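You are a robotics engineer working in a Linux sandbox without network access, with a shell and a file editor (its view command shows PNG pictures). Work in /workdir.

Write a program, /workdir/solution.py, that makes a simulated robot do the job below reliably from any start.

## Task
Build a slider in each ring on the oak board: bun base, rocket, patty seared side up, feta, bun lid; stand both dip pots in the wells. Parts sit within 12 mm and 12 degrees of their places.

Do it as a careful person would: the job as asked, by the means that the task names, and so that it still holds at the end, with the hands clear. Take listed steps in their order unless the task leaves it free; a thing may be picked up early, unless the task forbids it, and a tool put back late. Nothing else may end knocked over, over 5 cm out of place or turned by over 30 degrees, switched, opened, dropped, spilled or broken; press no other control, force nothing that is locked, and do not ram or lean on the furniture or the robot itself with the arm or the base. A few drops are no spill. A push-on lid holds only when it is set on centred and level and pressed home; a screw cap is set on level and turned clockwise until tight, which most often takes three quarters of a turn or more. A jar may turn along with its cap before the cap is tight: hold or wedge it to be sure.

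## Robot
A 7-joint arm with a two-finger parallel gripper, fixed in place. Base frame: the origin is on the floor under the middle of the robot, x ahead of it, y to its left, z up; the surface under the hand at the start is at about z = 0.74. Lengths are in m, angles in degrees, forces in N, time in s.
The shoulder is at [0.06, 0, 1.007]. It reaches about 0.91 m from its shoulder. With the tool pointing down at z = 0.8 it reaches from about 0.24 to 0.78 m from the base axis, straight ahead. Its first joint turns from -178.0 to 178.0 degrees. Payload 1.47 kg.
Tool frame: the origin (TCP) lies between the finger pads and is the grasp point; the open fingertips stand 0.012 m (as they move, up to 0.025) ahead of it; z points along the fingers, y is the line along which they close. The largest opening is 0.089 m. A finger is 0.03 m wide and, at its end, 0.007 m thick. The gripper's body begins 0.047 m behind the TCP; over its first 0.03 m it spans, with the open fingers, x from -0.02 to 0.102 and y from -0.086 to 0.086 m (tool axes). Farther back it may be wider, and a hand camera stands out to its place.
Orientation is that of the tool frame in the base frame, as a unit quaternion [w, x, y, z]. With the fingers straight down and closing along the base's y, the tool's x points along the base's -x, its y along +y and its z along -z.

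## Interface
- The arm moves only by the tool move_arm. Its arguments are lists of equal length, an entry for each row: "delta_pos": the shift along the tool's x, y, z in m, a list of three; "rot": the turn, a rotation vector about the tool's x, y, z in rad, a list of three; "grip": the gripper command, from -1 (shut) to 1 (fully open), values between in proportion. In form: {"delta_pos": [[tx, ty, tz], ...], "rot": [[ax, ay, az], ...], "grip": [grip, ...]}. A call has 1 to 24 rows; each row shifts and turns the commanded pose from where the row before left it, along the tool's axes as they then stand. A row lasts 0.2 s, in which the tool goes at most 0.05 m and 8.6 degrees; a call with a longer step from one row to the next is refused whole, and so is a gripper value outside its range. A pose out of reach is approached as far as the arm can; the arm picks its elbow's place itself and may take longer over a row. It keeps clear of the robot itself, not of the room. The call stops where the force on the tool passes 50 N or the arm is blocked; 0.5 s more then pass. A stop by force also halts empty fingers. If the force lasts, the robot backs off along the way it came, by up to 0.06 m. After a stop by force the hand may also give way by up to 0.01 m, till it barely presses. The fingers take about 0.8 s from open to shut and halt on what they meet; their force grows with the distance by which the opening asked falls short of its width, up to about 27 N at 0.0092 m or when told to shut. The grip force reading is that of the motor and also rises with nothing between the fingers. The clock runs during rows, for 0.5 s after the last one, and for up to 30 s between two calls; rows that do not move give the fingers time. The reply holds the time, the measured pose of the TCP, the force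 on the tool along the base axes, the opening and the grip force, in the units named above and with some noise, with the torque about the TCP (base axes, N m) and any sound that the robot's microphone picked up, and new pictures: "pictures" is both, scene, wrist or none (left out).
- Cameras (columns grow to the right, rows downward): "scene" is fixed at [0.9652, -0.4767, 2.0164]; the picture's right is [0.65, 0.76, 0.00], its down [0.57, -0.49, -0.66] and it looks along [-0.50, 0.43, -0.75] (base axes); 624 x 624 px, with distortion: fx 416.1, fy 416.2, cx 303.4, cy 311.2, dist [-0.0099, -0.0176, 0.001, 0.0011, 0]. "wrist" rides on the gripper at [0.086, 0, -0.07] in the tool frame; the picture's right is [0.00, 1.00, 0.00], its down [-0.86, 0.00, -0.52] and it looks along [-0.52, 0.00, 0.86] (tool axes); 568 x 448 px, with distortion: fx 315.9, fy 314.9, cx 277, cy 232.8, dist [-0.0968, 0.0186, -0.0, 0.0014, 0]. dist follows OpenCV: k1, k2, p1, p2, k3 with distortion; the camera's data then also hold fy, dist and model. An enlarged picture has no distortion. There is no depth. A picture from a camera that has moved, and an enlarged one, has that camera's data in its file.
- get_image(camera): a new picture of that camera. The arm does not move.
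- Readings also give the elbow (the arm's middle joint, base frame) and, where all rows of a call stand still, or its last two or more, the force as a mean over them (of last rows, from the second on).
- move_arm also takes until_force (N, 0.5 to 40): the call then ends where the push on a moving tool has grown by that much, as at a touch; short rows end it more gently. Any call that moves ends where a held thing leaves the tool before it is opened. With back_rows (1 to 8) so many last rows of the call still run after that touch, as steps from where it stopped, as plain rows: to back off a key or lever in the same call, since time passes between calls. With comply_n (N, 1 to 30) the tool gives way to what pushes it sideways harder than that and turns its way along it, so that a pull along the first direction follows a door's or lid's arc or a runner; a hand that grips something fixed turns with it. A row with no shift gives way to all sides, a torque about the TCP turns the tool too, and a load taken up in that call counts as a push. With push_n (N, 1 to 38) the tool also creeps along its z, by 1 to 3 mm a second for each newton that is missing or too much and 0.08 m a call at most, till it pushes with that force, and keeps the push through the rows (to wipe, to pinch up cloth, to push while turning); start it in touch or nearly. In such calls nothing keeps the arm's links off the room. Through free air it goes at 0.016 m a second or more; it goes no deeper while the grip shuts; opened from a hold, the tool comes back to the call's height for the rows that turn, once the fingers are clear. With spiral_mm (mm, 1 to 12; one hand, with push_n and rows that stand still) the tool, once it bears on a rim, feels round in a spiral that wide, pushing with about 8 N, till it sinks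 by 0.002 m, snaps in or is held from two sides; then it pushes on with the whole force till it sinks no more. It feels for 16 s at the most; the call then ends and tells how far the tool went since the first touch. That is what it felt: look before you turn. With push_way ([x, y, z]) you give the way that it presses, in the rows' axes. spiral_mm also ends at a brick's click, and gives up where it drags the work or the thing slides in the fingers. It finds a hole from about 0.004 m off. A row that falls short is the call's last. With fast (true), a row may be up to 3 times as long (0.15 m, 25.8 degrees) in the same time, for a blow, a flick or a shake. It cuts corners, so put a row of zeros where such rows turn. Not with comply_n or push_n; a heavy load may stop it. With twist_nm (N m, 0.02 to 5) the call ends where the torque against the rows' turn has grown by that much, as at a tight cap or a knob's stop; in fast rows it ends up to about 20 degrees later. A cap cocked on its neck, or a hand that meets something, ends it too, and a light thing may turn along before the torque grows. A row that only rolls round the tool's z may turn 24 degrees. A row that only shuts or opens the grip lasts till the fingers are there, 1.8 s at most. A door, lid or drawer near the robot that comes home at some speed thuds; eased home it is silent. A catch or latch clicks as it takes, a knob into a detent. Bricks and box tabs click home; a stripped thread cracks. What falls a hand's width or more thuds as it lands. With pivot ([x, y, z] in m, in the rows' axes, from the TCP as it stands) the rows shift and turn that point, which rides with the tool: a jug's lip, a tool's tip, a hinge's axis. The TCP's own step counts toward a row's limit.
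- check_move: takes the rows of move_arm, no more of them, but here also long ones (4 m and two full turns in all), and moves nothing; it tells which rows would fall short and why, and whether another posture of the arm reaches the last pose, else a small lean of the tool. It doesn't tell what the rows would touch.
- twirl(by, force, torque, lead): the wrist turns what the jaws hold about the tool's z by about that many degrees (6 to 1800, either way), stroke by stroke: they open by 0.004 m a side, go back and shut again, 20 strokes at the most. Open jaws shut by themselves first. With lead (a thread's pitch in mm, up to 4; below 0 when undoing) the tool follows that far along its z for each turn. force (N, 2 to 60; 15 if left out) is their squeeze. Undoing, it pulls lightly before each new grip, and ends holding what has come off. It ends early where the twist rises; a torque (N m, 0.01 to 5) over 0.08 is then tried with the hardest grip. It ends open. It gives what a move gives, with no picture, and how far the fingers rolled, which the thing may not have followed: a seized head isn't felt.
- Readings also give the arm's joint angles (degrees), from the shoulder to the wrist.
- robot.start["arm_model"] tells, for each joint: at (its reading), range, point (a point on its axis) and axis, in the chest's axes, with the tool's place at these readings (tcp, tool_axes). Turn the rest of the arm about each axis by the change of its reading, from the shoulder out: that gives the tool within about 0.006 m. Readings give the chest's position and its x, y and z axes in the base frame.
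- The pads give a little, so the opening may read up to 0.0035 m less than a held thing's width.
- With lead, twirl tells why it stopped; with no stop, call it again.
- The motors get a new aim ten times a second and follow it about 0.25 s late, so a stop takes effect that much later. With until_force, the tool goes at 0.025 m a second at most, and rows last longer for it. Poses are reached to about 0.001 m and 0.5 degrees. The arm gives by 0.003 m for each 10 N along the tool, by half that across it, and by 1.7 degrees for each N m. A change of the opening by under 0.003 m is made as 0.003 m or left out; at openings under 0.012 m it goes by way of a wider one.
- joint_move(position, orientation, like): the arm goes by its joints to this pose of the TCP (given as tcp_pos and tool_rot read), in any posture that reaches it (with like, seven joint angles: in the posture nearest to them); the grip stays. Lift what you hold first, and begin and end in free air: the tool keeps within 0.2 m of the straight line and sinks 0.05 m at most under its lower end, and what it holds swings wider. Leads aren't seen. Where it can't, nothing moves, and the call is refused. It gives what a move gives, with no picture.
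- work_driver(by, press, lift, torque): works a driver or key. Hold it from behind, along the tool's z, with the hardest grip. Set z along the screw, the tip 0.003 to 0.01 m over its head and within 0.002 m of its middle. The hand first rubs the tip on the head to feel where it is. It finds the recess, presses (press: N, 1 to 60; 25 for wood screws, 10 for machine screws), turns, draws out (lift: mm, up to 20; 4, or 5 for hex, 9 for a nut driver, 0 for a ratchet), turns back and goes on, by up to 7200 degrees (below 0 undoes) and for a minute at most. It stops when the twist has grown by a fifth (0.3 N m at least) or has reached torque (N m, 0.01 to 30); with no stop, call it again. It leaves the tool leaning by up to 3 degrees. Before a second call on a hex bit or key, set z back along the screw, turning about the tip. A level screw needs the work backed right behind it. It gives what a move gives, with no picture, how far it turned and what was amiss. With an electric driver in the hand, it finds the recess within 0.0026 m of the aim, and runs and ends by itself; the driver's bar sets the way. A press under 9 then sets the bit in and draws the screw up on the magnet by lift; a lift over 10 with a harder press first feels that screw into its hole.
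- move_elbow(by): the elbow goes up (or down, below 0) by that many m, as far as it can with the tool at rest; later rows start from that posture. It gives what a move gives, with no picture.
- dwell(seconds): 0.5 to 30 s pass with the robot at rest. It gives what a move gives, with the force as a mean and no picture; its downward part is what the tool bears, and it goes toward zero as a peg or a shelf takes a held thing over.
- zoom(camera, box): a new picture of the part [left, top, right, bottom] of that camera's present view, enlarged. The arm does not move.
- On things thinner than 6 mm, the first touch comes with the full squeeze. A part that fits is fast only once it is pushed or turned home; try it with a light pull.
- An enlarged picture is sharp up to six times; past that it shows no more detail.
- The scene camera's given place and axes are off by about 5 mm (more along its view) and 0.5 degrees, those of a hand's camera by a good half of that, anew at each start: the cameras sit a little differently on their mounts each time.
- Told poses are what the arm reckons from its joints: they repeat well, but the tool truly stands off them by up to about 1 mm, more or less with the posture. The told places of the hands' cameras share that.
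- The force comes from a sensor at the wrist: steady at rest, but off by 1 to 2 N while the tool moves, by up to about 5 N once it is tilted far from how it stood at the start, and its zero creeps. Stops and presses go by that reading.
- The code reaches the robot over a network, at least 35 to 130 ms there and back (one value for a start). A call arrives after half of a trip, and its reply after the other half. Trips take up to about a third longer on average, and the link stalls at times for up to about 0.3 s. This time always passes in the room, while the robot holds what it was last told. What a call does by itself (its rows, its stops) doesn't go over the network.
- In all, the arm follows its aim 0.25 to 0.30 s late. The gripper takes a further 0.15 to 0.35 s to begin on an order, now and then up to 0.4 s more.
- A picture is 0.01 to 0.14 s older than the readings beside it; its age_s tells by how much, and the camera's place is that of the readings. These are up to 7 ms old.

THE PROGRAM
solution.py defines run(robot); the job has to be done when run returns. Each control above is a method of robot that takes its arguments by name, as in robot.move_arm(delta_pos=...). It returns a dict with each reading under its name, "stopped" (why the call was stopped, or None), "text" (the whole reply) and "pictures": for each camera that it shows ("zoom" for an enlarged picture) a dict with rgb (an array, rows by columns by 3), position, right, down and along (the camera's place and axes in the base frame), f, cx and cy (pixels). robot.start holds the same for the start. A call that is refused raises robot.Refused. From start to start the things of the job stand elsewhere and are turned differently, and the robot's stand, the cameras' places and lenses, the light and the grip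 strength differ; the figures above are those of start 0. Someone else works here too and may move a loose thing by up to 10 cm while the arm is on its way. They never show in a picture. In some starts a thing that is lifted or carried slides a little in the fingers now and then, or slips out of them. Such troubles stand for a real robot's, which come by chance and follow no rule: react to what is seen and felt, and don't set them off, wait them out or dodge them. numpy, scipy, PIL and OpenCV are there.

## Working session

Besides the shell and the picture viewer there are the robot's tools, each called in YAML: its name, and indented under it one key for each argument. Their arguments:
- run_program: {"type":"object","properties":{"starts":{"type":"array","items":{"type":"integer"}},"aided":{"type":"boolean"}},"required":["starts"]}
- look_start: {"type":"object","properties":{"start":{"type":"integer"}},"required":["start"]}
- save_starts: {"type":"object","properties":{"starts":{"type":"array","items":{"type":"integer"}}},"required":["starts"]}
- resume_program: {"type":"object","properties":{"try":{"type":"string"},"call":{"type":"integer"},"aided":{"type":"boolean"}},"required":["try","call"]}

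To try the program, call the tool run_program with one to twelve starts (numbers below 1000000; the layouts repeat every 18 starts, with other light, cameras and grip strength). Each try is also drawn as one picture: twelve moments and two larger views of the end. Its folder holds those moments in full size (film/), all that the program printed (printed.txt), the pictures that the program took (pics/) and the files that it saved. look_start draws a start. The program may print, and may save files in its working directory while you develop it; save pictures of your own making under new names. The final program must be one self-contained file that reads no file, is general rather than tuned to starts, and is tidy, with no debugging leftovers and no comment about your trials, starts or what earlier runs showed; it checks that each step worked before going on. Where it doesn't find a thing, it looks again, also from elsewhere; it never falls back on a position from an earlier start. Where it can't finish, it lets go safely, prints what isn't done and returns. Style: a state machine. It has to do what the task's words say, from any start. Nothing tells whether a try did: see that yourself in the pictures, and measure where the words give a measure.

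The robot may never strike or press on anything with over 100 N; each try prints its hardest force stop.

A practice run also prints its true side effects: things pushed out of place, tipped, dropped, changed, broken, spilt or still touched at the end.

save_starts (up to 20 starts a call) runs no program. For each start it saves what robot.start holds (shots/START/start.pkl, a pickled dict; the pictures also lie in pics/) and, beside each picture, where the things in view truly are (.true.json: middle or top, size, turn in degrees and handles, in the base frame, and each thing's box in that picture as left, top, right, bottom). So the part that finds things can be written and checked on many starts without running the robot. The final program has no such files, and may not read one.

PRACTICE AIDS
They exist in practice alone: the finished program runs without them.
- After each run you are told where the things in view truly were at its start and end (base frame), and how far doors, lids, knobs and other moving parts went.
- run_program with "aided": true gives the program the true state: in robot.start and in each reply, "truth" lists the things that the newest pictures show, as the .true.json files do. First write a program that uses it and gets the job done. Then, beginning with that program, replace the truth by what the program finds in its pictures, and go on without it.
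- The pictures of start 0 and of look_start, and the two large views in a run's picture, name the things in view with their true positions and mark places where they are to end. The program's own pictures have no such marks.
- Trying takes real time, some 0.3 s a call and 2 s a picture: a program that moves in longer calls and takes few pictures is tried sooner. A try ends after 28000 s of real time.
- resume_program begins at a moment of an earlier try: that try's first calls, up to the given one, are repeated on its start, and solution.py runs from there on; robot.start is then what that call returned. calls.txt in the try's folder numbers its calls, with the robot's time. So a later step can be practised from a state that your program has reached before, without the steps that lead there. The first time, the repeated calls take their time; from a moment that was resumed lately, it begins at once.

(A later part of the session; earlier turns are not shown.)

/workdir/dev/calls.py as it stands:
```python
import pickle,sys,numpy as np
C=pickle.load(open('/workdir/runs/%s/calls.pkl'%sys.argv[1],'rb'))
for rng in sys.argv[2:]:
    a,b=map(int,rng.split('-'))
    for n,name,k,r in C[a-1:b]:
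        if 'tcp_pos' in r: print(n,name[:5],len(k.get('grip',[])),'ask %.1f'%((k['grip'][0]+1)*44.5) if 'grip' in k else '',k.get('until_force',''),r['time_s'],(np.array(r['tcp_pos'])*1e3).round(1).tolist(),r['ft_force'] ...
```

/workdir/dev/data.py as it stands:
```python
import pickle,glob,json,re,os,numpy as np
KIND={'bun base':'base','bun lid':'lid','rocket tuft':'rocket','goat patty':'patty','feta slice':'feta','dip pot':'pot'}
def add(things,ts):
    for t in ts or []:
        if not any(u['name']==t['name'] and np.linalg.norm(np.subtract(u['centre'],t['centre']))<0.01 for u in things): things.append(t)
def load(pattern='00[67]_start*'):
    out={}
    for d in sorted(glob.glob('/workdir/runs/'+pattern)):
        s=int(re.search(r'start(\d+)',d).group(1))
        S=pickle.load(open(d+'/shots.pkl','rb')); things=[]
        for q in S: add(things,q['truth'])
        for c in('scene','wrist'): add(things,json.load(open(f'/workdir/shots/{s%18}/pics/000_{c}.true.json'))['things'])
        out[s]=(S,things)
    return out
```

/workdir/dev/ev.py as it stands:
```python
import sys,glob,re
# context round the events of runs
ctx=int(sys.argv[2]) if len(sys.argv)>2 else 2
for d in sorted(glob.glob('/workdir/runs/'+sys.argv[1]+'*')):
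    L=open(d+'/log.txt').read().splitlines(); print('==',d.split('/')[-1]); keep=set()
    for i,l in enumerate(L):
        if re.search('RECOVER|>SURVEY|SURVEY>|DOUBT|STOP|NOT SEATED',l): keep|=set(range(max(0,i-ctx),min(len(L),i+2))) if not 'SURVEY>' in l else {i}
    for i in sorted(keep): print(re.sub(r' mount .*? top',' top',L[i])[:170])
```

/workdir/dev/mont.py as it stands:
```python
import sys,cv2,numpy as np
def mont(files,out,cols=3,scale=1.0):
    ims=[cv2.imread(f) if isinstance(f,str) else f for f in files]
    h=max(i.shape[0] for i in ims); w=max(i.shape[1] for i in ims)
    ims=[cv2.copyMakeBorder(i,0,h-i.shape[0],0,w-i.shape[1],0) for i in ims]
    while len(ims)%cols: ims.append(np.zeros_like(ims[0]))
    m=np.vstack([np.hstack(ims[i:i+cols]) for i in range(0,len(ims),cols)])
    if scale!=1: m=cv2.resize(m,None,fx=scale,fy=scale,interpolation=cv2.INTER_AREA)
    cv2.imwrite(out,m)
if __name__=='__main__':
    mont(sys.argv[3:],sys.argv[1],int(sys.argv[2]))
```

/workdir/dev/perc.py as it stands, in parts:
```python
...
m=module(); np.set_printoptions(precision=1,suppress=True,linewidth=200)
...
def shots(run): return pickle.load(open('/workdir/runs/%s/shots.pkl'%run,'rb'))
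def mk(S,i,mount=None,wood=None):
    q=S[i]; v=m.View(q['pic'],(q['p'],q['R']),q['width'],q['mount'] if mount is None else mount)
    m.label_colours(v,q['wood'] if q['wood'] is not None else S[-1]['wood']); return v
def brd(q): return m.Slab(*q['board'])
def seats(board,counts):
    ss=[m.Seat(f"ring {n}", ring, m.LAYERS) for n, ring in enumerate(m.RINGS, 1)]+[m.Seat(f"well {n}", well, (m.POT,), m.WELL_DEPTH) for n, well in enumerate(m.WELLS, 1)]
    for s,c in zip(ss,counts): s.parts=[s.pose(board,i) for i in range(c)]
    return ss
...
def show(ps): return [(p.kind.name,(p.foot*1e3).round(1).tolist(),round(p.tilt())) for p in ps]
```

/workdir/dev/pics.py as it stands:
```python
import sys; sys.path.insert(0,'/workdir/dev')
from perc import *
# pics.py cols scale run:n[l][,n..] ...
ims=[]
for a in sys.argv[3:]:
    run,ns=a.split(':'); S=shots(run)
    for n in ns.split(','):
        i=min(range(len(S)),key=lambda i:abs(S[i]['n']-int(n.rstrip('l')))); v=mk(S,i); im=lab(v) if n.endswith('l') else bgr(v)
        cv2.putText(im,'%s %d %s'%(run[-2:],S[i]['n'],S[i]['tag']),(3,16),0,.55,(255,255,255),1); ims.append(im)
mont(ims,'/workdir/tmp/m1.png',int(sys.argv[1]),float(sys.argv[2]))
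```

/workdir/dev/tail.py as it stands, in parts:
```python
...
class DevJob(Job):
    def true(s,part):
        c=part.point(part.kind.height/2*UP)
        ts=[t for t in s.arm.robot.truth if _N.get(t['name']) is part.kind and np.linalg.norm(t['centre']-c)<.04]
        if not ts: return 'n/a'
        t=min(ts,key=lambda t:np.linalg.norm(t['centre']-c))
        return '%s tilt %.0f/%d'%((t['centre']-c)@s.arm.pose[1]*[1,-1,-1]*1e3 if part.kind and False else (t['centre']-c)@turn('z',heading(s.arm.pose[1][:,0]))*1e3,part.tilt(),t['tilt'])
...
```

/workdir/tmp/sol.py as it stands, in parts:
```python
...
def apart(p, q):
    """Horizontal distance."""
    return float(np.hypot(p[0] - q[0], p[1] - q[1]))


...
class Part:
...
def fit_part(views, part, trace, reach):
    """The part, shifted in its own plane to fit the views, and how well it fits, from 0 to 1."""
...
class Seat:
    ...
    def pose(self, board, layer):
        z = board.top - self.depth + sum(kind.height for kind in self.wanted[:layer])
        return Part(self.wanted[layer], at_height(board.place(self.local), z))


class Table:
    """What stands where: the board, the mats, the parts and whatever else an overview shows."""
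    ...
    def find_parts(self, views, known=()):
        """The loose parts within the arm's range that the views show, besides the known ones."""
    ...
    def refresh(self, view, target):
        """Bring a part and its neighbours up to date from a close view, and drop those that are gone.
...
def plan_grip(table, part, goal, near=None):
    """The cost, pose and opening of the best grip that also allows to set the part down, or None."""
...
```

View /workdir/tmp/m1.png

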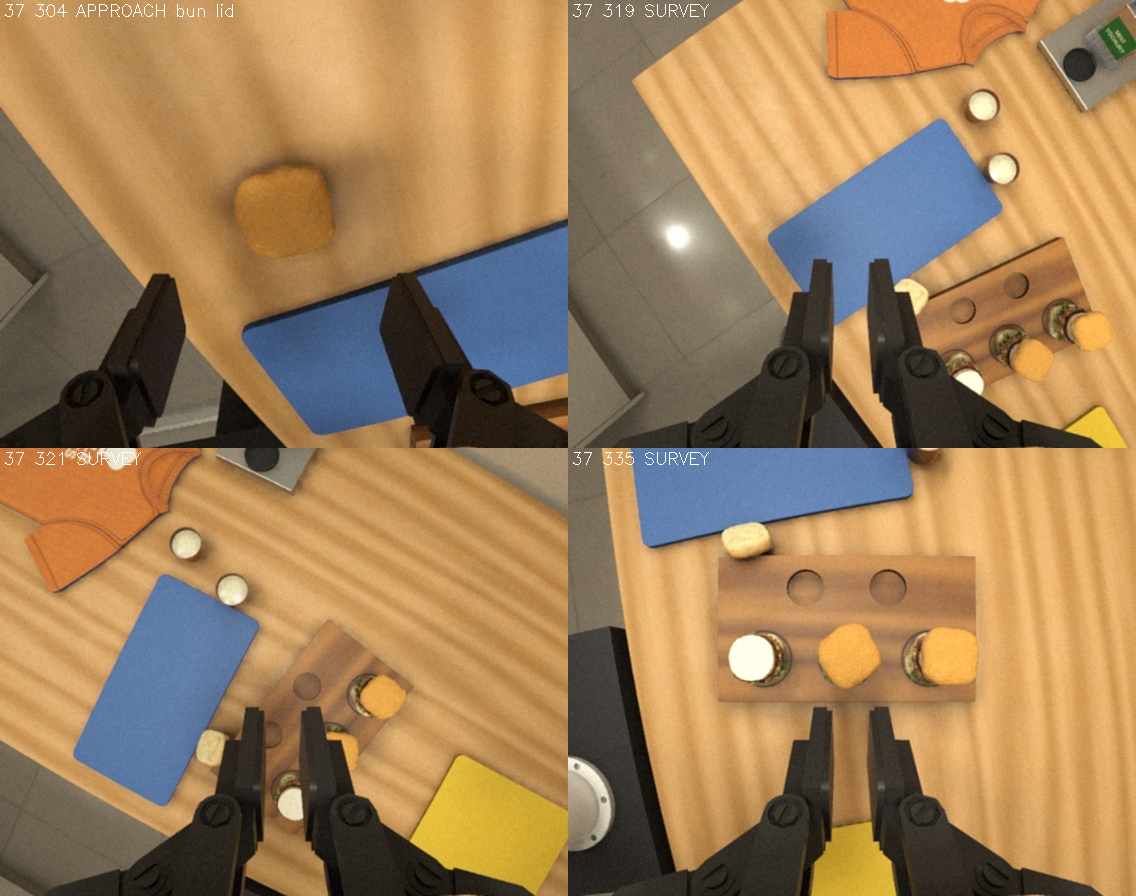

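```bash
cd /workdir && python3 dev/calls.py 010_start37 31-42; echo; python3 dev/calls.py 010_start43 31-46;echo;  python3 dev/calls.py 010_start40 31-41 197-204 310-321 331-349; python3 dev/ev.py 010_start43 2 | cut -c1-150
```

```text
31 move_ 5 ask 78.0  63.2 [441.3, 432.5, 799.6] [0.3, -0.2, 0.1] w 0.0777 0.1  
32 move_ 7 ask 78.0 3.5 65.3 [441.4, 432.8, 773.7] [0.4, 0.2, -0.1] w 0.0773 0.0  
33 move_ 1 ask 78.0  66.1 [441.5, 432.6, 773.9] [0.5, 0.4, -0.1] w 0.0773 0.0  
34 move_ 1 ask 45.0  67.6 [441.4, 432.7, 774.3] [0.3, 0.2, 0.8] w 0.0464 3.0  
35 dwell 0   68.7 [441.5, 432.8, 774.3] [0.3, 0.2, 2.5] w 0.046 4.7  
36 dwell 0   69.9 [441.5, 432.7, 774.3] [0.0, -0.5, 2.8] w 0.0416 15.7  
37 move_ 5 ask 45.0  70.8 [441.6, 432.4, 780.2] [0.0, 0.0, -0.4] w 0.0456 1.3 stopped in row 2: the held thing left the too 
38 dwell 0   71.9 [441.4, 432.4, 780.0] [0.3, 0.0, -0.4] w 0.0456 1.5  
39 dwell 0   73.0 [441.4, 432.4, 780.0] [0.1, -0.1, -0.3] w 0.0456 1.4  
40 dwell 0   74.2 [441.4, 432.4, 780.0] [0.3, 0.1, -0.3] w 0.0456 1.6  
41 dwell 0   75.3 [441.4, 432.4, 780.0] [0.2, 0.0, -0.5] w 0.0456 1.5  
42 move_ 5 ask 45.0  77.4 [439.4, 431.7, 794.5] [0.2, 0.0, 0.0] w 0.0456 1.7  

31 move_ 5 ask 78.0  65.2 [525.7, 259.4, 799.4] [-0.1, 0.1, 0.3] w 0.0785 0.0  
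32 move_ 7 ask 78.0 3.5 67.3 [526.4, 259.8, 773.1] [0.1, -0.2, 0.0] w 0.0785 0.1  
33 move_ 1 ask 78.0  68.2 [526.5, 259.7, 773.3] [-0.3, 0.1, 0.0] w 0.0785 0.1  
34 move_ 1 ask 45.0  70.2 [526.4, 259.7, 774.4] [-0.3, -0.2, 1.1] w 0.0403 13.5  
35 dwell 0   71.3 [526.5, 259.6, 774.6] [-0.6, -0.7, 2.1] w 0.0403 12.9  
36 dwell 0   72.4 [526.4, 259.5, 774.3] [0.1, 0.0, 0.0] w 0.0403 11.4  
37 move_ 1 ask 53.0  73.8 [526.3, 259.5, 774.3] [0.3, 0.3, -0.4] w 0.0529 0.0  
38 move_ 1 ask 49.0  75.2 [526.3, 259.5, 774.4] [0.2, 0.1, 0.3] w 0.0493 0.2  
39 dwell 0   76.4 [526.3, 259.5, 774.4] [0.3, 0.0, 0.3] w 0.0493 1.1  
40 dwell 0   77.5 [526.3, 259.5, 774.4] [0.2, 0.0, 0.3] w 0.0493 1.3  
41 move_ 1 ask 45.0  80.1 [526.4, 259.7, 773.4] [0.2, -0.1, 0.1] w 0.0472 4.8 stopped in row 1: the held thing left the too 
42 dwell 0   81.2 [526.5, 259.8, 773.8] [0.1, 0.3, 1.1] w 0.0457 1.3  
43 dwell 0   82.4 [526.4, 259.8, 773.8] [0.3, 0.2, 1.2] w 0.0457 2.0  
44 move_ 5 ask 45.0  84.0 [525.9, 259.4, 793.4] [0.1, -0.1, 0.0] w 0.0457 1.4  
45 dwell 0   85.2 [525.9, 259.4, 793.2] [0.0, 0.2, 0.2] w 0.0457 2.0  
46 dwell 0   86.4 [525.9, 259.4, 793.3] [0.3, -0.2, 0.1] w 0.0457 1.6  

31 move_ 5 ask 78.0  63.0 [590.7, 233.5, 799.5] [0.3, -0.1, 0.2] w 0.0776 0.1  
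32 move_ 7 ask 78.0 3.5 65.2 [590.4, 234.3, 772.9] [0.6, 0.4, 0.0] w 0.0776 0.0  
33 move_ 1 ask 78.0  66.0 [590.3, 234.4, 773.2] [0.5, 0.2, -0.1] w 0.0776 0.0  
34 move_ 1 ask 45.0  67.6 [590.8, 233.7, 773.9] [0.6, 0.2, 1.2] w 0.0461 3.0  
35 dwell 0   68.6 [590.7, 233.7, 773.9] [0.6, 0.4, 1.4] w 0.0461 2.9  
36 dwell 0   69.7 [590.7, 233.7, 773.9] [0.6, 0.5, 1.6] w 0.0461 3.3  
37 move_ 5 ask 45.0  71.3 [590.8, 233.5, 794.3] [0.4, 0.2, 0.0] w 0.0461 2.6  
38 move_ 21 ask 45.0  74.4 [621.1, 23.2, 809.6] [0.4, 0.7, 0.1] w 0.0545 0.0 stopped in row 11: the held thing left the to 
39 dwell 0   75.5 [621.3, 23.3, 809.2] [0.5, 0.0, -0.1] w 0.0452 0.0  
40 dwell 0   76.6 [621.3, 23.3, 809.2] [0.3, 0.3, -0.1] w 0.0452 0.1  
41 move_ 1 ask 64.0  77.8 [621.3, 23.3, 809.2] [0.1, 0.0, 0.0] w 0.0644 0.1  
197 move_ 5 ask 76.0  336.1 [670.5, -313.3, 800.3] [0.3, -0.1, -0.1] w 0.0764 0.0  
198 move_ 7 ask 76.0 3.5 338.1 [670.0, -313.8, 773.9] [0.3, -0.1, -0.1] w 0.0764 0.1  
199 move_ 1 ask 76.0  338.9 [669.8, -313.7, 774.2] [0.6, -0.1, -0.2] w 0.0764 0.2  
200 move_ 1 ask 44.0  341.3 [669.8, -313.7, 773.2] [0.6, -0.1, 0.0] w 0.0536 0.8 stopped in row 1: the held thing left the too 
201 dwell 0   342.4 [669.7, -313.9, 773.9] [0.4, -0.1, 1.0] w 0.0448 2.6  
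202 dwell 0   343.5 [669.7, -313.8, 773.9] [0.5, -0.3, 1.1] w 0.0448 2.2  
203 move_ 5 ask 44.0  345.1 [669.4, -313.7, 792.8] [0.3, 0.2, -0.7] w 0.0448 2.2  
204 move_ 19 ask 44.0  349.9 [631.8, 6.1, 855.3] [0.4, -0.1, -0.5] w 0.0448 2.0  
310 move_ 5 ask 68.0  516.6 [551.4, -496.1, 794.7] [0.3, 0.0, 0.0] w 0.068 0.0  
311 move_ 6 ask 68.0 3.5 518.4 [551.4, -496.5, 772.8] [0.5, 0.1, 0.1] w 0.068 0.0  
312 move_ 1 ask 68.0  519.2 [552.6, -496.1, 773.1] [0.4, 0.2, -0.1] w 0.068 0.1  
313 move_ 1 ask 41.5  520.6 [552.6, -496.2, 773.3] [0.3, 0.1, 0.1] w 0.0435 6.2  
314 dwell 0   521.7 [552.6, -496.2, 773.3] [0.3, 0.3, -0.2] w 0.0435 6.4  
315 dwell 0   522.8 [552.6, -496.2, 773.3] [0.3, 0.0, 0.0] w 0.0435 6.0  
316 move_ 1 ask 46.8  524.1 [552.6, -496.2, 773.3] [0.4, 0.0, 0.1] w 0.0472 0.0  
317 move_ 1 ask 42.8  526.3 [552.5, -496.2, 773.5] [0.4, 0.1, 0.0] w 0.0524 0.0 stopped in row 1: the held thing left the too 
318 dwell 0   527.3 [552.6, -496.3, 773.5] [0.4, 0.0, 0.1] w 0.0435 2.6  
319 dwell 0   528.5 [552.6, -496.2, 773.5] [0.3, 0.1, 0.2] w 0.0435 3.6  
320 move_ 5 ask 42.8  530.2 [552.8, -496.0, 793.6] [0.3, 0.2, -0.3] w 0.0435 3.3  
321 move_ 24 ask 42.8  536.0 [625.2, -0.9, 870.8] [0.3, 0.2, -0.4] w 0.0435 3.2  
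331 move_ 5 ask 68.0  553.4 [429.3, -474.8, 794.1] [0.4, 0.1, -0.1] w 0.0676 0.0  
332 move_ 6 ask 68.0 3.5 555.2 [427.5, -475.1, 773.2] [0.3, 0.3, -0.1] w 0.0676 0.0  
333 move_ 1 ask 68.0  556.0 [428.8, -474.5, 773.4] [0.5, 0.0, -0.1] w 0.0676 0.0  
334 move_ 1 ask 41.5  557.4 [428.6, -474.6, 773.7] [0.5, 0.3, 0.1] w 0.0433 7.4  
335 dwell 0   558.5 [428.7, -474.6, 773.7] [0.4, 0.2, 0.3] w 0.0433 7.5  
336 dwell 0   559.6 [428.8, -474.5, 773.7] [0.6, 0.3, 0.5] w 0.0433 6.7  
337 move_ 1 ask 47.4  560.8 [428.3, -474.6, 772.8] [0.5, 0.0, 0.0] w 0.0476 0.1  
338 move_ 1 ask 43.4  561.8 [428.3, -474.5, 773.0] [0.7, 0.1, 0.0] w 0.0435 0.2  
339 dwell 0   562.9 [428.3, -474.5, 772.9] [0.4, 0.4, 0.1] w 0.0435 0.0  
340 dwell 0   563.9 [428.3, -474.5, 772.9] [0.5, 0.2, 0.0] w 0.0435 0.0  
341 move_ 1 ask 47.4  565.2 [428.3, -474.5, 772.9] [0.3, 0.4, 0.1] w 0.0476 0.1  
342 move_ 1 ask 41.6  567.1 [428.3, -474.5, 772.9] [0.5, 0.3, 0.0] w 0.0433 5.0  
343 dwell 0   568.1 [428.3, -474.5, 772.9] [0.5, 0.3, 0.1] w 0.0433 6.2  
344 dwell 0   569.3 [428.3, -474.5, 772.9] [0.4, 0.3, 0.0] w 0.0433 5.9  
345 move_ 1 ask 46.7  570.6 [428.3, -474.5, 772.9] [0.5, 0.4, 0.2] w 0.0463 0.1  
346 move_ 1 ask 42.7  572.0 [428.3, -474.5, 772.9] [0.6, 0.4, 0.2] w 0.0433 1.1  
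347 dwell 0   573.1 [428.3, -474.5, 772.9] [0.4, 0.3, 0.1] w 0.0433 1.6  
348 dwell 0   574.1 [428.3, -474.5, 772.9] [0.4, 0.3, 0.2] w 0.0433 1.3  
349 move_ 1 ask 46.7  575.5 [428.3, -474.5, 772.9] [0.5, 0.3, 0.1] w 0.0461 0.1  
== 010_start43
28 53s SURVEY>CHOOSE {'patty': 3, 'bun base': 3, 'feta': 3, 'dip pot': 2, 'bun lid': 3, 'rocket': 3} top 757.9 seats [0, 0, 0, 0, 0] board err [0.9 2.
28 53s CHOOSE>APPROACH bun base at [525.2 260.6 747.9] -> ring 3
30 63s APPROACH>GRIP err [-1.2 -1.4  0.1] tilt 0/0 cost 0.0 lean 0 op 78 J [ 13.  22.  17. 111.  -8.  48.   6.]
  STOP 41 move_arm stopped in row 1: the held thing left the tool; the commanded pose is now the measured one [0.2, -0.1, 0.1]
44 84s GRIP>CARRY ask 45.0 w 45.7 gf 1.4 calls 14 hold [-0.  -0.  25.9]
140 263s APPROACH>GRIP err [-0.8 -2.5  0.1] tilt 0/0 cost 3.7 lean 20 op 76 J [-24.  58.  -0.  56.   0.  46.  -0.]
147 275s GRIP>CARRY ask 44.0 w 44.6 gf 1.5 calls 7 hold [-4.  0. 31.]
149 277s CARRY>RECOVER gf 0.1 J [-24.  63.  -1.  57.   0.  41.  -0.]
152 282s RECOVER>SURVEY 
172 307s SURVEY>CHOOSE {'patty': 3, 'dip pot': 2, 'feta': 3, 'bun lid': 3} top 757.9 seats [2, 2, 2, 0, 0] board err [0.9 2.8] 0.5
205 375s CHOOSE>APPROACH patty at [ 772.7 -325.8  739.9] -> ring 1
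207 379s APPROACH>GRIP err [-0.3 -2.6  0.1] tilt 0/0 cost 3.7 lean 20 op 76 J [-19.  59. -11.  55.  13.  46.  -6.]
  STOP 211 move_arm stopped in row 1: the held thing left the tool; the commanded pose is now the measured one [-0.4, 0.3, 0.5]
218 396s GRIP>CARRY ask 40.7 w 41.8 gf 1.9 calls 11 hold [-3.8 -0.  29.3]
219 402s CARRY>AIM gf 1.8 J [ 108.   14. -107.  145.  -11.   32.   77.]
  SEAT DOUBT
220 402s AIM>CARRY true [ 4.2 -0.6  0.5] tilt 0/0 seen 2.5 fit 0.88
225 414s SET_DOWN>CHECK at [ 0.6 -0.8 -0.5] F [-0.8, 0.5, 0.8] touch
226 414s CHECK>CHOOSE 
226 414s CHOOSE>SURVEY 
247 440s SURVEY>CHOOSE {'patty': 1, 'dip pot': 2, 'feta': 3, 'bun lid': 3} top 757.9 seats [2, 3, 3, 0, 0] board err [0.9 2.8] 0.5
296 530s GRIP>CARRY ask 41.5 w 42.8 gf 4.0 calls 7 hold [-11.9  -0.   28.7]
297 536s CARRY>AIM gf 3.6 J [-56.   9.  41. 131.  47.  32. -97.]
  SEAT DOUBT
298 536s AIM>CARRY true [-0.6  0.3 -0.1] tilt 0/2 seen 0.2 fit 0.59
303 548s SET_DOWN>CHECK at [ 0.2 -0.1 -0.4] F [-0.3, 0.4, 2.2] 
304 548s CHECK>CHOOSE 
304 548s CHOOSE>SURVEY 
325 576s SURVEY>CHOOSE {'dip pot': 2, 'bun lid': 3, 'feta': 2} top 757.9 seats [4, 3, 3, 0, 0] board err [0.9 2.8] 0.5
379 677s APPROACH>GRIP err [-0.4 -1.3  0.1] tilt 0/0 cost 0.2 lean 0 op 78 J [  9.   2.  12. 137.  -1.  41.   1.]
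386 688s GRIP>CARRY ask 45.0 w 46.1 gf 2.1 calls 7 hold [-0.   0.  25.5]
  STOP 387 move_arm stopped in row 12: the held thing left the tool; the commanded pose is now the measured one [0.0, 0.6, 0.7]
387 692s CARRY>RECOVER gf 0.1 J [ -6.  12.   0. 119.  -0.  49. -17.]
390 695s RECOVER>SURVEY 
410 720s SURVEY>CHOOSE {'dip pot': 2, 'bun lid': 1, 'bun base': 1} top 757.9 seats [4, 4, 5, 0, 0] board err [0.9 2.8] 0.5
425 754s SET_DOWN>CHECK at [-0.4 -0.7 -0.3] F [-0.5, 0.7, 1.6] touch
426 754s CHECK>CHOOSE true [-0.5 -1.4 -0.9] tilt 0/0 seen [-0.2  1.1]
426 754s CHOOSE>SURVEY 
451 786s SURVEY>CHOOSE {'dip pot': 2, 'bun base': 1} top 757.9 seats [4, 5, 5, 0, 0] board err [0.9 2.8] 0.5
451 786s CHOOSE>SURVEY 
470 813s SURVEY>CHOOSE {'dip pot': 2, 'bun base': 1} top 757.9 seats [4, 5, 5, 0, 0] board err [0.9 2.8] 0.5
470 813s CHOOSE>SURVEY 
493 844s SURVEY>CHOOSE {'dip pot': 2, 'bun base': 1} top 757.9 seats [4, 5, 5, 0, 0] board err [0.9 2.8] 0.5
```

```bash
cd /workdir && python3 - <<'E'
import pickle
C=pickle.load(open('runs/010_start37/calls.pkl','rb'))
for n in (34,35,37,312): print(C[n-1][2]); print(C[n-1][3]['text']); print()
E
ls runs/011_start43; cat runs/011_start43/printed.txt; tail -25 runs/011_start43/solution.py
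```

```text
{'delta_pos': [[0.0, 0.0, 0.0]], 'rot': [[0.0, 0.0, 0.0]], 'grip': [0.011235955056179803]}
time_s: 67.6
tcp_pos: [0.4414, 0.4327, 0.7743]
tool_rot: [-0.003, 0.912, 0.41, 0.003]
ft_force: [0.3, 0.2, 0.8]
mean force: [0.35, 0.19, 0.23]
wrist_torque: [-0.06, 0.07, 0.01]
width: 0.0464
gripper_force: 3.0
joint angles: [29.5, 36.7, 21.7, 102.1, -18.2, 44.3, 11.9]
elbow: [0.237, 0.1221, 1.213]
joints allow a turn about the tool's z of: [210.0, -210.0]
chest position: [-0.0001, -0.0001, 1.0069]
chest axes: [[1.0, 0.0, 0.0], [0.0, 1.0, 0.0], [0.0, 0.0, 1.0]]

{'seconds': 0.5}
time_s: 68.7
tcp_pos: [0.4415, 0.4328, 0.7743]
tool_rot: [-0.003, 0.912, 0.41, 0.003]
ft_force: [0.3, 0.2, 2.5]
mean force: [0.12, -0.06, 1.81]
wrist_torque: [-0.07, 0.08, 0.01]
width: 0.046
gripper_force: 4.7
joint angles: [29.5, 36.8, 21.6, 102.1, -18.2, 44.2, 11.9]
elbow: [0.237, 0.1221, 1.213]
chest position: [-0.0001, -0.0001, 1.0069]
chest axes: [[1.0, 0.0, 0.0], [0.0, 1.0, 0.0], [0.0, 0.0, 1.0]]

{'delta_pos': [[2.4790921147118653e-05, -9.413799104276525e-06, -0.0031248874844729013], [5.454002652365998e-05, -2.0710358029407953e-05, -0.00687475246584025], [5.454002652365998e-05, -2.0710358029407953e-05, -0.00687475246584025], [2.4790921147118653e-05, -9.413799104276525e-06, -0.0031248874844729013], [0.0, 0.0, 0.0]], 'rot': [[-1.1761270130837938e-19, -1.3419938038129916e-20, 9.34526890159146e-18], [-1.1761270130837938e-19, -1.3419938038129916e-20, 9.34526890159146e-18], [-1.1761270130837938e-19, -1.3419938038129916e-20, 9.34526890159146e-18], [-1.1761270130837938e-19, -1.3419938038129916e-20, 9.34526890159146e-18], [0.0, 0.0, 0.0]], 'grip': [0.011235955056179803, 0.011235955056179803, 0.011235955056179803, 0.011235955056179803, 0.011235955056179803]}
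time_s: 70.8
tcp_pos: [0.4416, 0.4324, 0.7802]
tool_rot: [-0.003, 0.912, 0.409, 0.003]
ft_force: [0.0, 0.0, -0.4]
wrist_torque: [-0.01, -0.01, 0.0]
width: 0.0456
gripper_force: 1.3
joint angles: [29.3, 36.0, 21.9, 102.2, -17.9, 44.8, 11.7]
elbow: [0.2352, 0.1209, 1.2151]
joints allow a turn about the tool's z of: [210.0, -210.0]
chest position: [-0.0001, -0.0001, 1.0069]
chest axes: [[1.0, 0.0, 0.0], [0.0, 1.0, 0.0], [0.0, 0.0, 1.0]]
stopped in row 2: the held thing left the tool; the commanded pose is now the measured one

{'delta_pos': [[-2.0731333022568057e-05, 1.1501433022229029e-07, -0.0028745301523796884], [-5.9602582439883964e-05, 3.306661993890931e-07, -0.008264274188091716], [-9.458670691546676e-05, 5.247528816391846e-07, -0.01311504382023233], [-0.014024404743794941, 0.008570451992914951, -0.0008948144783262935], [-0.017852433499162913, 0.011432123029405696, 0.0001305371032355655], [-0.020210714493094264, 0.013729136593857626, 0.00014561239723999723], [-0.022011647935433306, 0.015855962643550894, 0.0001554147377518992], [-0.02339175406082298, 0.017618286340868056, 0.00016086059027652918], [-0.024549474151429444, 0.01876759396455275, 0.00016353641617367637], [-0.025582449557269234, 0.019187508998218025, 0.0001646449195245402], [-0.026339797874667722, 0.019066770111855886, 0.00016383661381469286], [-0.02662394193104769, 0.018667970126767595, 0.00016031769885926784], [-0.02627855008245853, 0.018221947650303043, 0.00015334924964314478], [-0.024968354466497852, 0.017496246573051166, -0.0021884423421157538], [-0.019370481822152272, 0.01404292530584677, -0.016333399829425683], [-0.016752291477507553, 0.012632334442920482, -0.0171977442384999], [-0.017520564889213348, 0.013921338096044646, -0.0067977377471289], [-0.013161801017183665, 0.011055076501532276, -0.012258112578623042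], [-0.010124471835738566, 0.008941293755129743, -0.011011100728957305], [-0.008600726251348566, 0.007993675668586093, -0.004784889088645113], [-0.005837470603395574, 0.005694535169671016, -0.0013408902225777466], [-0.0019936210513031303, 0.002017618291752501, -0.0004667373027783383], [0.0, 0.0, 0.0]], 'rot': [[5.262199907546011e-19, 3.6702226738745594e-19, 1.414323143946392e-16], [-7.8384889743923275e-19, -4.669988911399727e-19, -3.342922977327209e-16], [-2.980481695754613e-18, 3.6702226738745604e-19, -1.7093175353234687e-16], [7.040376533257033e-05, 4.35627939473325e-05, 0.0005931095701352507], [9.95582262221363e-05, 5.9771333179357965e-05, 0.0012536055839748811], [0.0001286009938872363, 7.42695376511052e-05, 0.002327578905535303], [0.00016078086331148932, 8.864299087159167e-05, 0.004005229672109033], [0.00019498107167031432, 0.00010128739238431862, 0.006607920939827962], [0.0002289212735146105, 0.00011013520344885698, 0.010455117111855707], [0.0002608676330771897, 0.00011437863257360445, 0.0156944509637976], [0.0002893339266496665, 0.00011546496075446933, 0.021797598466560306], [0.00031514532161407106, 0.00011558641597891702, 0.02833450359011621], [0.00033708749331756347, 0.0001159920974925118, 0.03451479959548207], [0.0003502925652468167, 0.00011530356868113997, 0.03959636486758334], [0.00029469771479716375, 9.48091854731496e-05, 0.035502292462904456], [0.00027553477454015263, 8.760353246182999e-05, 0.03476981880186754], [0.00031093677928706266, 9.839959411495376e-05, 0.040562646033524455], [0.00025204445286199583, 7.973377461477056e-05, 0.03387646197975123], [0.00020715862538529266, 6.570022569156789e-05, 0.028457461560059613], [0.00018566503492248938, 5.9062888962247e-05, 0.025839719335991888], [0.00013117791133683137, 4.181293251865233e-05, 0.018386925038581085],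 [4.562654405873136e-05, 1.4543451624934202e-05, 0.0063953743189526045], [1.7919563281333802e-20, -9.617361886718687e-19, -1.543611491340724e-16]], 'grip': [0.011235955056179803, 0.011235955056179803, 0.011235955056179803, 0.011235955056179803, 0.011235955056179803, 0.011235955056179803, 0.011235955056179803, 0.011235955056179803, 0.011235955056179803, 0.011235955056179803, 0.011235955056179803, 0.011235955056179803, 0.011235955056179803, 0.011235955056179803, 0.011235955056179803, 0.011235955056179803, 0.011235955056179803, 0.011235955056179803, 0.011235955056179803, 0.011235955056179803, 0.011235955056179803, 0.011235955056179803, 0.011235955056179803]}
time_s: 552.0
tcp_pos: [0.3564, 0.2057, 0.845]
tool_rot: [-0.004, 0.894, 0.448, -0.001]
ft_force: [-0.1, -0.5, -0.5]
wrist_torque: [0.08, -0.01, 0.0]
width: 0.0447
gripper_force: 0.1
joint angles: [12.3, -9.8, 22.6, 149.0, 6.6, 40.3, -23.7]
elbow: [0.0542, 0.0191, 1.3041]
joints allow a turn about the tool's z of: [230.0, -150.0]
chest position: [0.0001, 0.0, 1.0069]
chest axes: [[1.0, 0.0001, -0.0001], [-0.0001, 1.0, -0.0001], [0.0001, 0.0001, 1.0]]
stopped in row 17: the held thing left the tool; the commanded pose is now the measured one

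a.png
b.png
calls.txt
film
film.png
pics
printed.txt
solution.py
0.0403 12.5
[([0.372, 0.219, 0.756], 0, 4.0), ([0.358, 0.363, 0.748], 0, 47.0), ([0.526, 0.259, 0.756], 0, 74.0)]
0.0464 2.3 [0.0, 0.2, 0.2]
0.0533 0.9 [-0.1, -0.1, 0.1]
0.0454 2.0 [0.0, -0.5, 0.7]
0.0454 2.3 [0.0, -0.1, 0.9]
            if self.tries["knocks"] < 6:
                return self.set_aside()
            self.arm.feel(raised(self.arm.pose, -0.15), 0.002, 2.5)
        self.hold = None
        self.arm.open_to(max(self.arm.ask, release_opening(self.part.kind)))
        return State.SURVEY

    def do_review(self):
        self.rise()
        self.arm.open_to(LOOK_OPENING)
        self.take_stock(self.stock_view())
        return State.SURVEY if any(seat.missing() for seat in self.seats) else State.END


def run(robot):
    Job(robot).run()

def run(robot):
    a=Arm(robot); print(robot.start['width'],robot.start['gripper_force'])
    r=robot.get_image(camera='wrist'); cv2.imwrite('a.png',r['pictures']['wrist']['rgb'][...,::-1])
    print([(t['centre'],t['tilt'],t['yaw']) for t in r['truth'] if 'base' in t['name']])
    r=robot.get_image(camera='scene'); p=r['pictures']['scene']; d=a.pose[0]-p['position']; u=p['cx']+p['f']*(d@p['right'])/(d@p['along']); v=p['cy']+p['f']*(d@p['down'])/(d@p['along'])
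    r=robot.zoom(camera='scene',box=[int(u-25),int(v-25),int(u+25),int(v+25)]); cv2.imwrite('b.png',r['pictures']['zoom']['rgb'][...,::-1])
    for i in range(4):
        r=robot.dwell(seconds=0.5); print(r['width'],r['gripper_force'],r['ft_force'])
```

```bash
cd /workdir && python3 - <<'E'
import sys; sys.path.insert(0,'dev')
from perc import *
for run,a,b in (('010_start37',312,340),('010_start43',387,411)):
  S=shots(run)
  for i,q in enumerate(S):
    if a<q['n']<b:
        print(q['n'],[t for t in q['truth'] if t['name']=='bun lid' and t['tilt']>30][:1])
E
python3 dev/calls.py 010_start43 386-388 208-218; python3 dev/pics.py 3 0.8 010_start40:287,287l,641,726,152,258,593,761,699
```

```text
319 [{'name': 'bun lid', 'centre': [0.359, 0.275, 0.758], 'size': [0.054, 0.054, 0.022], 'yaw': 114.0, 'tilt': 140, 'foot_top_z': [0.726, 0.789]}]
321 [{'name': 'bun lid', 'centre': [0.359, 0.275, 0.758], 'size': [0.054, 0.054, 0.022], 'yaw': 114.0, 'tilt': 140, 'foot_top_z': [0.726, 0.789]}]
323 [{'name': 'bun lid', 'centre': [0.359, 0.275, 0.758], 'size': [0.054, 0.054, 0.022], 'yaw': 114.0, 'tilt': 140, 'foot_top_z': [0.726, 0.789]}]
325 [{'name': 'bun lid', 'centre': [0.359, 0.275, 0.758], 'size': [0.054, 0.054, 0.022], 'yaw': 114.0, 'tilt': 140, 'foot_top_z': [0.726, 0.789]}]
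327 [{'name': 'bun lid', 'centre': [0.359, 0.275, 0.758], 'size': [0.054, 0.054, 0.022], 'yaw': 114.0, 'tilt': 140, 'foot_top_z': [0.726, 0.789]}]
329 [{'name': 'bun lid', 'centre': [0.359, 0.275, 0.758], 'size': [0.054, 0.054, 0.022], 'yaw': 114.0, 'tilt': 140, 'foot_top_z': [0.726, 0.789]}]
331 [{'name': 'bun lid', 'centre': [0.359, 0.275, 0.758], 'size': [0.054, 0.054, 0.022], 'yaw': 114.0, 'tilt': 140, 'foot_top_z': [0.726, 0.789]}]
333 [{'name': 'bun lid', 'centre': [0.359, 0.275, 0.758], 'size': [0.054, 0.054, 0.022], 'yaw': 114.0, 'tilt': 140, 'foot_top_z': [0.726, 0.789]}]
335 [{'name': 'bun lid', 'centre': [0.359, 0.275, 0.758], 'size': [0.054, 0.054, 0.022], 'yaw': 114.0, 'tilt': 140, 'foot_top_z': [0.726, 0.789]}]
338 [{'name': 'bun lid', 'centre': [0.359, 0.275, 0.758], 'size': [0.054, 0.054, 0.022], 'yaw': 114.0, 'tilt': 140, 'foot_top_z': [0.726, 0.789]}]
394 [{'name': 'bun lid', 'centre': [0.556, 0.058, 0.751], 'size': [0.054, 0.054, 0.022], 'yaw': 119.0, 'tilt': 180, 'foot_top_z': [0.74, 0.761]}]
396 [{'name': 'bun lid', 'centre': [0.556, 0.058, 0.751], 'size': [0.054, 0.054, 0.022], 'yaw': 119.0, 'tilt': 180, 'foot_top_z': [0.74, 0.761]}]
398 [{'name': 'bun lid', 'centre': [0.556, 0.058, 0.751], 'size': [0.054, 0.054, 0.022], 'yaw': 119.0, 'tilt': 180, 'foot_top_z': [0.74, 0.761]}]
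400 [{'name': 'bun lid', 'centre': [0.556, 0.058, 0.751], 'size': [0.054, 0.054, 0.022], 'yaw': 119.0, 'tilt': 180, 'foot_top_z': [0.74, 0.761]}]
402 [{'name': 'bun lid', 'centre': [0.556, 0.058, 0.751], 'size': [0.054, 0.054, 0.022], 'yaw': 119.0, 'tilt': 180, 'foot_top_z': [0.74, 0.761]}]
404 [{'name': 'bun lid', 'centre': [0.556, 0.058, 0.751], 'size': [0.054, 0.054, 0.022], 'yaw': 119.0, 'tilt': 180, 'foot_top_z': [0.74, 0.761]}]
406 [{'name': 'bun lid', 'centre': [0.556, 0.058, 0.751], 'size': [0.054, 0.054, 0.022], 'yaw': 119.0, 'tilt': 180, 'foot_top_z': [0.74, 0.761]}]
408 [{'name': 'bun lid', 'centre': [0.556, 0.058, 0.751], 'size': [0.054, 0.054, 0.022], 'yaw': 119.0, 'tilt': 180, 'foot_top_z': [0.74, 0.761]}]
410 [{'name': 'bun lid', 'centre': [0.556, 0.058, 0.751], 'size': [0.054, 0.054, 0.022], 'yaw': 119.0, 'tilt': 180, 'foot_top_z': [0.74, 0.761]}]
386 move_ 5 ask 45.0  688.2 [454.1, 148.9, 794.0] [0.0, 1.0, 0.8] w 0.0461 2.1  
387 move_ 15 ask 45.0  691.6 [555.0, -49.1, 868.6] [0.0, 0.6, 0.7] w 0.0454 0.1 stopped in row 12: the held thing left the to 
388 dwell 0   692.7 [555.0, -49.1, 868.7] [-0.1, 0.4, 0.8] w 0.0454 0.0  
208 move_ 5 ask 76.0  381.7 [766.7, -322.9, 796.9] [-0.4, -0.1, 0.3] w 0.0763 0.0  
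209 move_ 7 ask 76.0 3.5 383.8 [766.8, -322.3, 769.9] [-0.4, 0.2, 0.1] w 0.0763 0.0  
210 move_ 1 ask 76.0  384.7 [766.0, -323.3, 770.0] [-0.3, 0.1, 0.4] w 0.0763 0.1  
211 move_ 1 ask 44.0  386.9 [766.2, -323.7, 769.0] [-0.4, 0.3, 0.5] w 0.0454 1.7 stopped in row 1: the held thing left the too 
212 dwell 0   388.1 [766.2, -323.8, 769.1] [-1.1, 0.6, 1.5] w 0.0461 4.9  
213 dwell 0   389.2 [766.2, -323.8, 769.4] [-0.3, 0.3, 1.2] w 0.0443 1.3  
214 move_ 1 ask 48.0  390.6 [766.0, -323.8, 768.9] [-0.3, 0.0, 0.1] w 0.0479 0.8  
215 move_ 1 ask 40.7  392.3 [765.9, -323.9, 768.8] [-0.9, -1.2, 3.7] w 0.04 0.0  
216 dwell 0   393.5 [766.4, -323.4, 769.5] [-0.8, 0.2, 0.9] w 0.0421 2.3  
217 dwell 0   394.6 [766.1, -323.6, 768.7] [-0.5, 0.3, 0.6] w 0.0439 8.0  
218 move_ 5 ask 40.7  396.2 [765.8, -323.3, 789.2] [-0.5, 0.7, 0.2] w 0.0418 1.9  
```

View /workdir/tmp/m1.png

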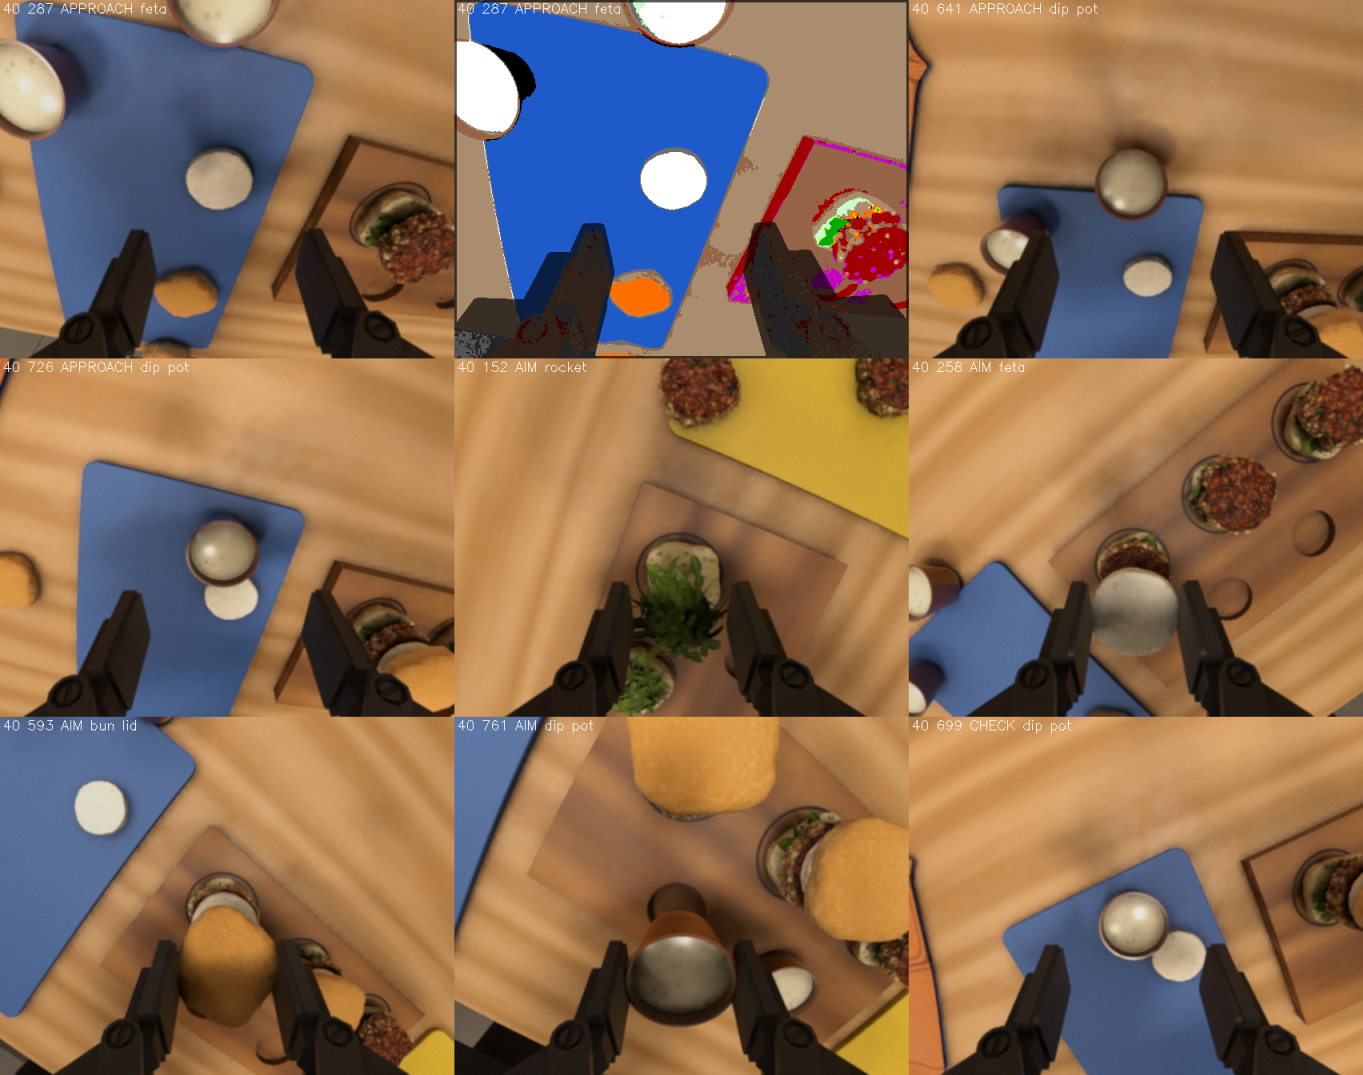

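```bash
cd /workdir && cat > tmp/a.py <<'E'
import sys; sys.path.insert(0,'dev')
from perc import *
S=shots('010_start40')
def table_at(i):
    j=i
    while not S[j]['tag'].startswith('SURVEY'): j-=1
    k=j
    while k>0 and S[k-1]['tag'].startswith('SURVEY') and j-k<10: k-=1
    q=S[i]; b=brd(q); ss=seats(b,[len(x) for x in q['seats']])
    t=m.Table([mk(S,n,q['mount']) for n in range(k,j+1)],b,ss)
    t.loose=[m.Part([k for k in m.LAYERS+(m.POT,) if k.name==n][0],f.copy(),a) for n,f,a in q['loose']]
    return t
for n in (287,641,726):
    i=[i for i,q in enumerate(S) if q['n']==n][0]; t=table_at(i); v=mk(S,i)
    tg=min(t.loose,key=lambda p:m.apart(p.foot,S[i]['p']))
    print(n,show(t.loose))
    print(m.fit_part([v],tg,m.close_edge,.016))
    print(t.refresh(v,tg),show(t.loose))
    print('strangers',show(t.find_parts([v],t.loose)))
    if tg in t.loose:
        g=t.seats[2].pose(t.board,3); print(m.plan_grip(t,tg,g))
E
python3 tmp/a.py
```

```text
287 [('feta', [631.4, 142.5, 747.6], 0), ('feta', [551.8, -495.9, 747.6], 0), ('dip pot', [674.1, 256.1, 747.6], 0), ('bun lid', [369.2, 150.9, 745.8], 13), ('bun lid', [588.3, 346.9, 739.6], 0), ('bun lid', [503.7, 146.0, 747.6], 0), ('feta', [426.2, -474.8, 747.6], 0), ('dip pot', [729.4, 165.3, 746.0], 13)]
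(Part(kind=Kind(name='feta', radius=0.022, height=0.011, foot_radius=0.021, colours=(8,), outline=((0.006, 0.0217), (0.01, 0.0217)), rough=0.001, first_ask=0.0415, stiffness=2000, squeeze=(2.0, 5.3), tip_gap=0.0015, leeway=0.006, play=0.009), foot=array([0.6, 0.1, 0.7]), axes=array([[1., 0., 0.],
       [0., 1., 0.],
       [0., 0., 1.]])), 0.28835653345317275)
False [('feta', [551.8, -495.9, 747.6], 0), ('dip pot', [674.1, 256.1, 747.6], 0), ('bun lid', [369.2, 150.9, 745.8], 13), ('bun lid', [588.3, 346.9, 739.6], 0), ('bun lid', [502.0, 146.6, 747.6], 0), ('feta', [426.2, -474.8, 747.6], 0), ('dip pot', [729.4, 165.3, 746.0], 13)]
strangers [('feta', [631.6, 143.3, 747.6], 0)]
641 [('feta', [631.5, 142.7, 747.6], 0), ('dip pot', [673.9, 256.6, 747.6], 0), ('bun lid', [588.5, 346.9, 739.6], 0), ('dip pot', [729.0, 165.5, 746.1], 13)]
(Part(kind=Kind(name='dip pot', radius=0.025, height=0.036, foot_radius=0.0185, colours=(8, 4), outline=((0.03, 0.022),), rough=0.001, first_ask=0.046, stiffness=2500, squeeze=(6.0, 14.0), tip_gap=0.018, leeway=0.004, play=0.003), foot=array([0.7, 0.2, 0.7]), axes=array([[ 1. , -0. ,  0.2],
       [-0. ,  1. ,  0. ],
       [-0.2, -0. ,  1. ]])), 0.8255362148913855)
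False [('dip pot', [673.9, 256.6, 747.6], 0), ('bun lid', [588.5, 346.9, 739.6], 0), ('dip pot', [731.0, 166.0, 745.6], 13)]
strangers [('feta', [631.3, 143.2, 747.6], 0)]
(np.float64(3.1726562119782042), (array([0.7, 0.2, 0.8]), array([[ 1. ,  0.1,  0.1],
       [ 0.1, -1. ,  0. ],
       [ 0.1, -0. , -1. ]])), 0.07400000000000001)
726 [('feta', [631.8, 142.9, 747.6], 0), ('dip pot', [678.9, 162.7, 747.6], 0), ('bun lid', [588.6, 347.0, 739.6], 0)]
(Part(kind=Kind(name='dip pot', radius=0.025, height=0.036, foot_radius=0.0185, colours=(8, 4), outline=((0.03, 0.022),), rough=0.001, first_ask=0.046, stiffness=2500, squeeze=(6.0, 14.0), tip_gap=0.018, leeway=0.004, play=0.003), foot=array([0.7, 0.2, 0.7]), axes=array([[1., 0., 0.],
       [0., 1., 0.],
       [0., 0., 1.]])), 0.8407884328612306)
False [('dip pot', [679.8, 163.0, 747.6], 0), ('bun lid', [588.6, 347.0, 739.6], 0)]
strangers [('feta', [631.8, 143.4, 747.6], 0)]
(np.float64(7.225924767734604e-34), (array([0.7, 0.2, 0.8]), array([[ 1. ,  0.3,  0. ],
       [ 0.3, -1. ,  0. ],
       [ 0. ,  0. , -1. ]])), 0.07400000000000001)
```

```bash
cd /workdir && head -12 runs/009_start36/log.txt | cut -c1-200; python3 - <<'E'
import json,glob
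for f in glob.glob('/workdir/shots/0/pics/*scene*.true.json')+glob.glob('/workdir/shots/0/*scene*.true.json'):
    d=json.load(open(f)); 
    for t in (d if isinstance(d,list) else d.get('things',d)): print(t['name'],t.get('centre'),t.get('yaw'),t.get('tilt'))
E
python3 dev/pics.py 3 0.8 009_start36:5,7,9
```

```text
22 41s SURVEY>CHOOSE {'dip pot': 2, 'feta': 3, 'patty': 3, 'bun lid': 3, 'bun base': 3, 'rocket': 3} mount [-2.2  0.1 -1.3] [-1.7  3.   0.6] top 756.5 seats [0, 0, 0, 0, 0] board err [-1.   0.4] 0.2
22 41s CHOOSE>APPROACH bun base at [421.6 348.1 746.5] -> ring 3
24 50s APPROACH>GRIP err [-1.1 -1.2  1.5] tilt 0/0 cost 0.0 lean 0 op 78 J [ 23.  17.  22. 119.  -8.  46.   6.]
31 59s GRIP>CARRY ask 45.0 w 46.4 gf 2.4 calls 7 hold [ 0.1  0.  26.1]
32 65s CARRY>AIM gf 2.9 J [ -9.  23.   1. 115.  -1.  42. -20.]
33 65s AIM>SET_DOWN before [-0.9 -0.3  1.5] tilt 0/0 after [ 1.6 -0.3  1.4] tilt 0/0
37 73s SET_DOWN>CHECK at [-0.  -0.4 -0.3] F [-0.3, 0.0, 0.4] touch
38 73s CHECK>CHOOSE true [ 1.  -0.4  1.5] tilt 0/0 seen [1.4 0.5]
38 73s CHOOSE>APPROACH bun base at [333.9 336.8 746.5] -> ring 2
40 78s APPROACH>GRIP err [-1.2  0.2  1.5] tilt 0/0 cost 0.1 lean 0 op 78 J [ 22.   4.  29. 135.  -3.  42.   2.]
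47 87s GRIP>CARRY ask 45.0 w 46.8 gf 3.8 calls 7 hold [ 0.4  0.  26.7]
48 93s CARRY>AIM gf 3.2 J [ -6.  22.   8. 117.  -5.  41. -16.]
oak tasting board [0.545, 0.02, 0.749] -89.0 0
bun base [0.334, 0.337, 0.756] 170.0 0
bun base [0.422, 0.347, 0.756] -83.0 0
bun base [0.503, 0.459, 0.748] -90.0 0
rocket tuft [0.384, -0.185, 0.753] -33.0 0
rocket tuft [0.467, -0.217, 0.753] -23.0 0
rocket tuft [0.781, -0.234, 0.745] -130.0 0
goat patty [0.327, -0.301, 0.749] -64.0 0
goat patty [0.502, -0.31, 0.757] -163.0 0
goat patty [0.693, -0.186, 0.749] 19.0 0
feta slice [0.423, -0.34, 0.753] 79.0 0
feta slice [0.33, -0.406, 0.745] 66.0 0
feta slice [0.615, -0.408, 0.753] 63.0 0
bun lid [0.368, 0.247, 0.759] 170.0 0
bun lid [0.336, 0.427, 0.751] -28.0 0
bun lid [0.523, 0.373, 0.759] -138.0 0
```

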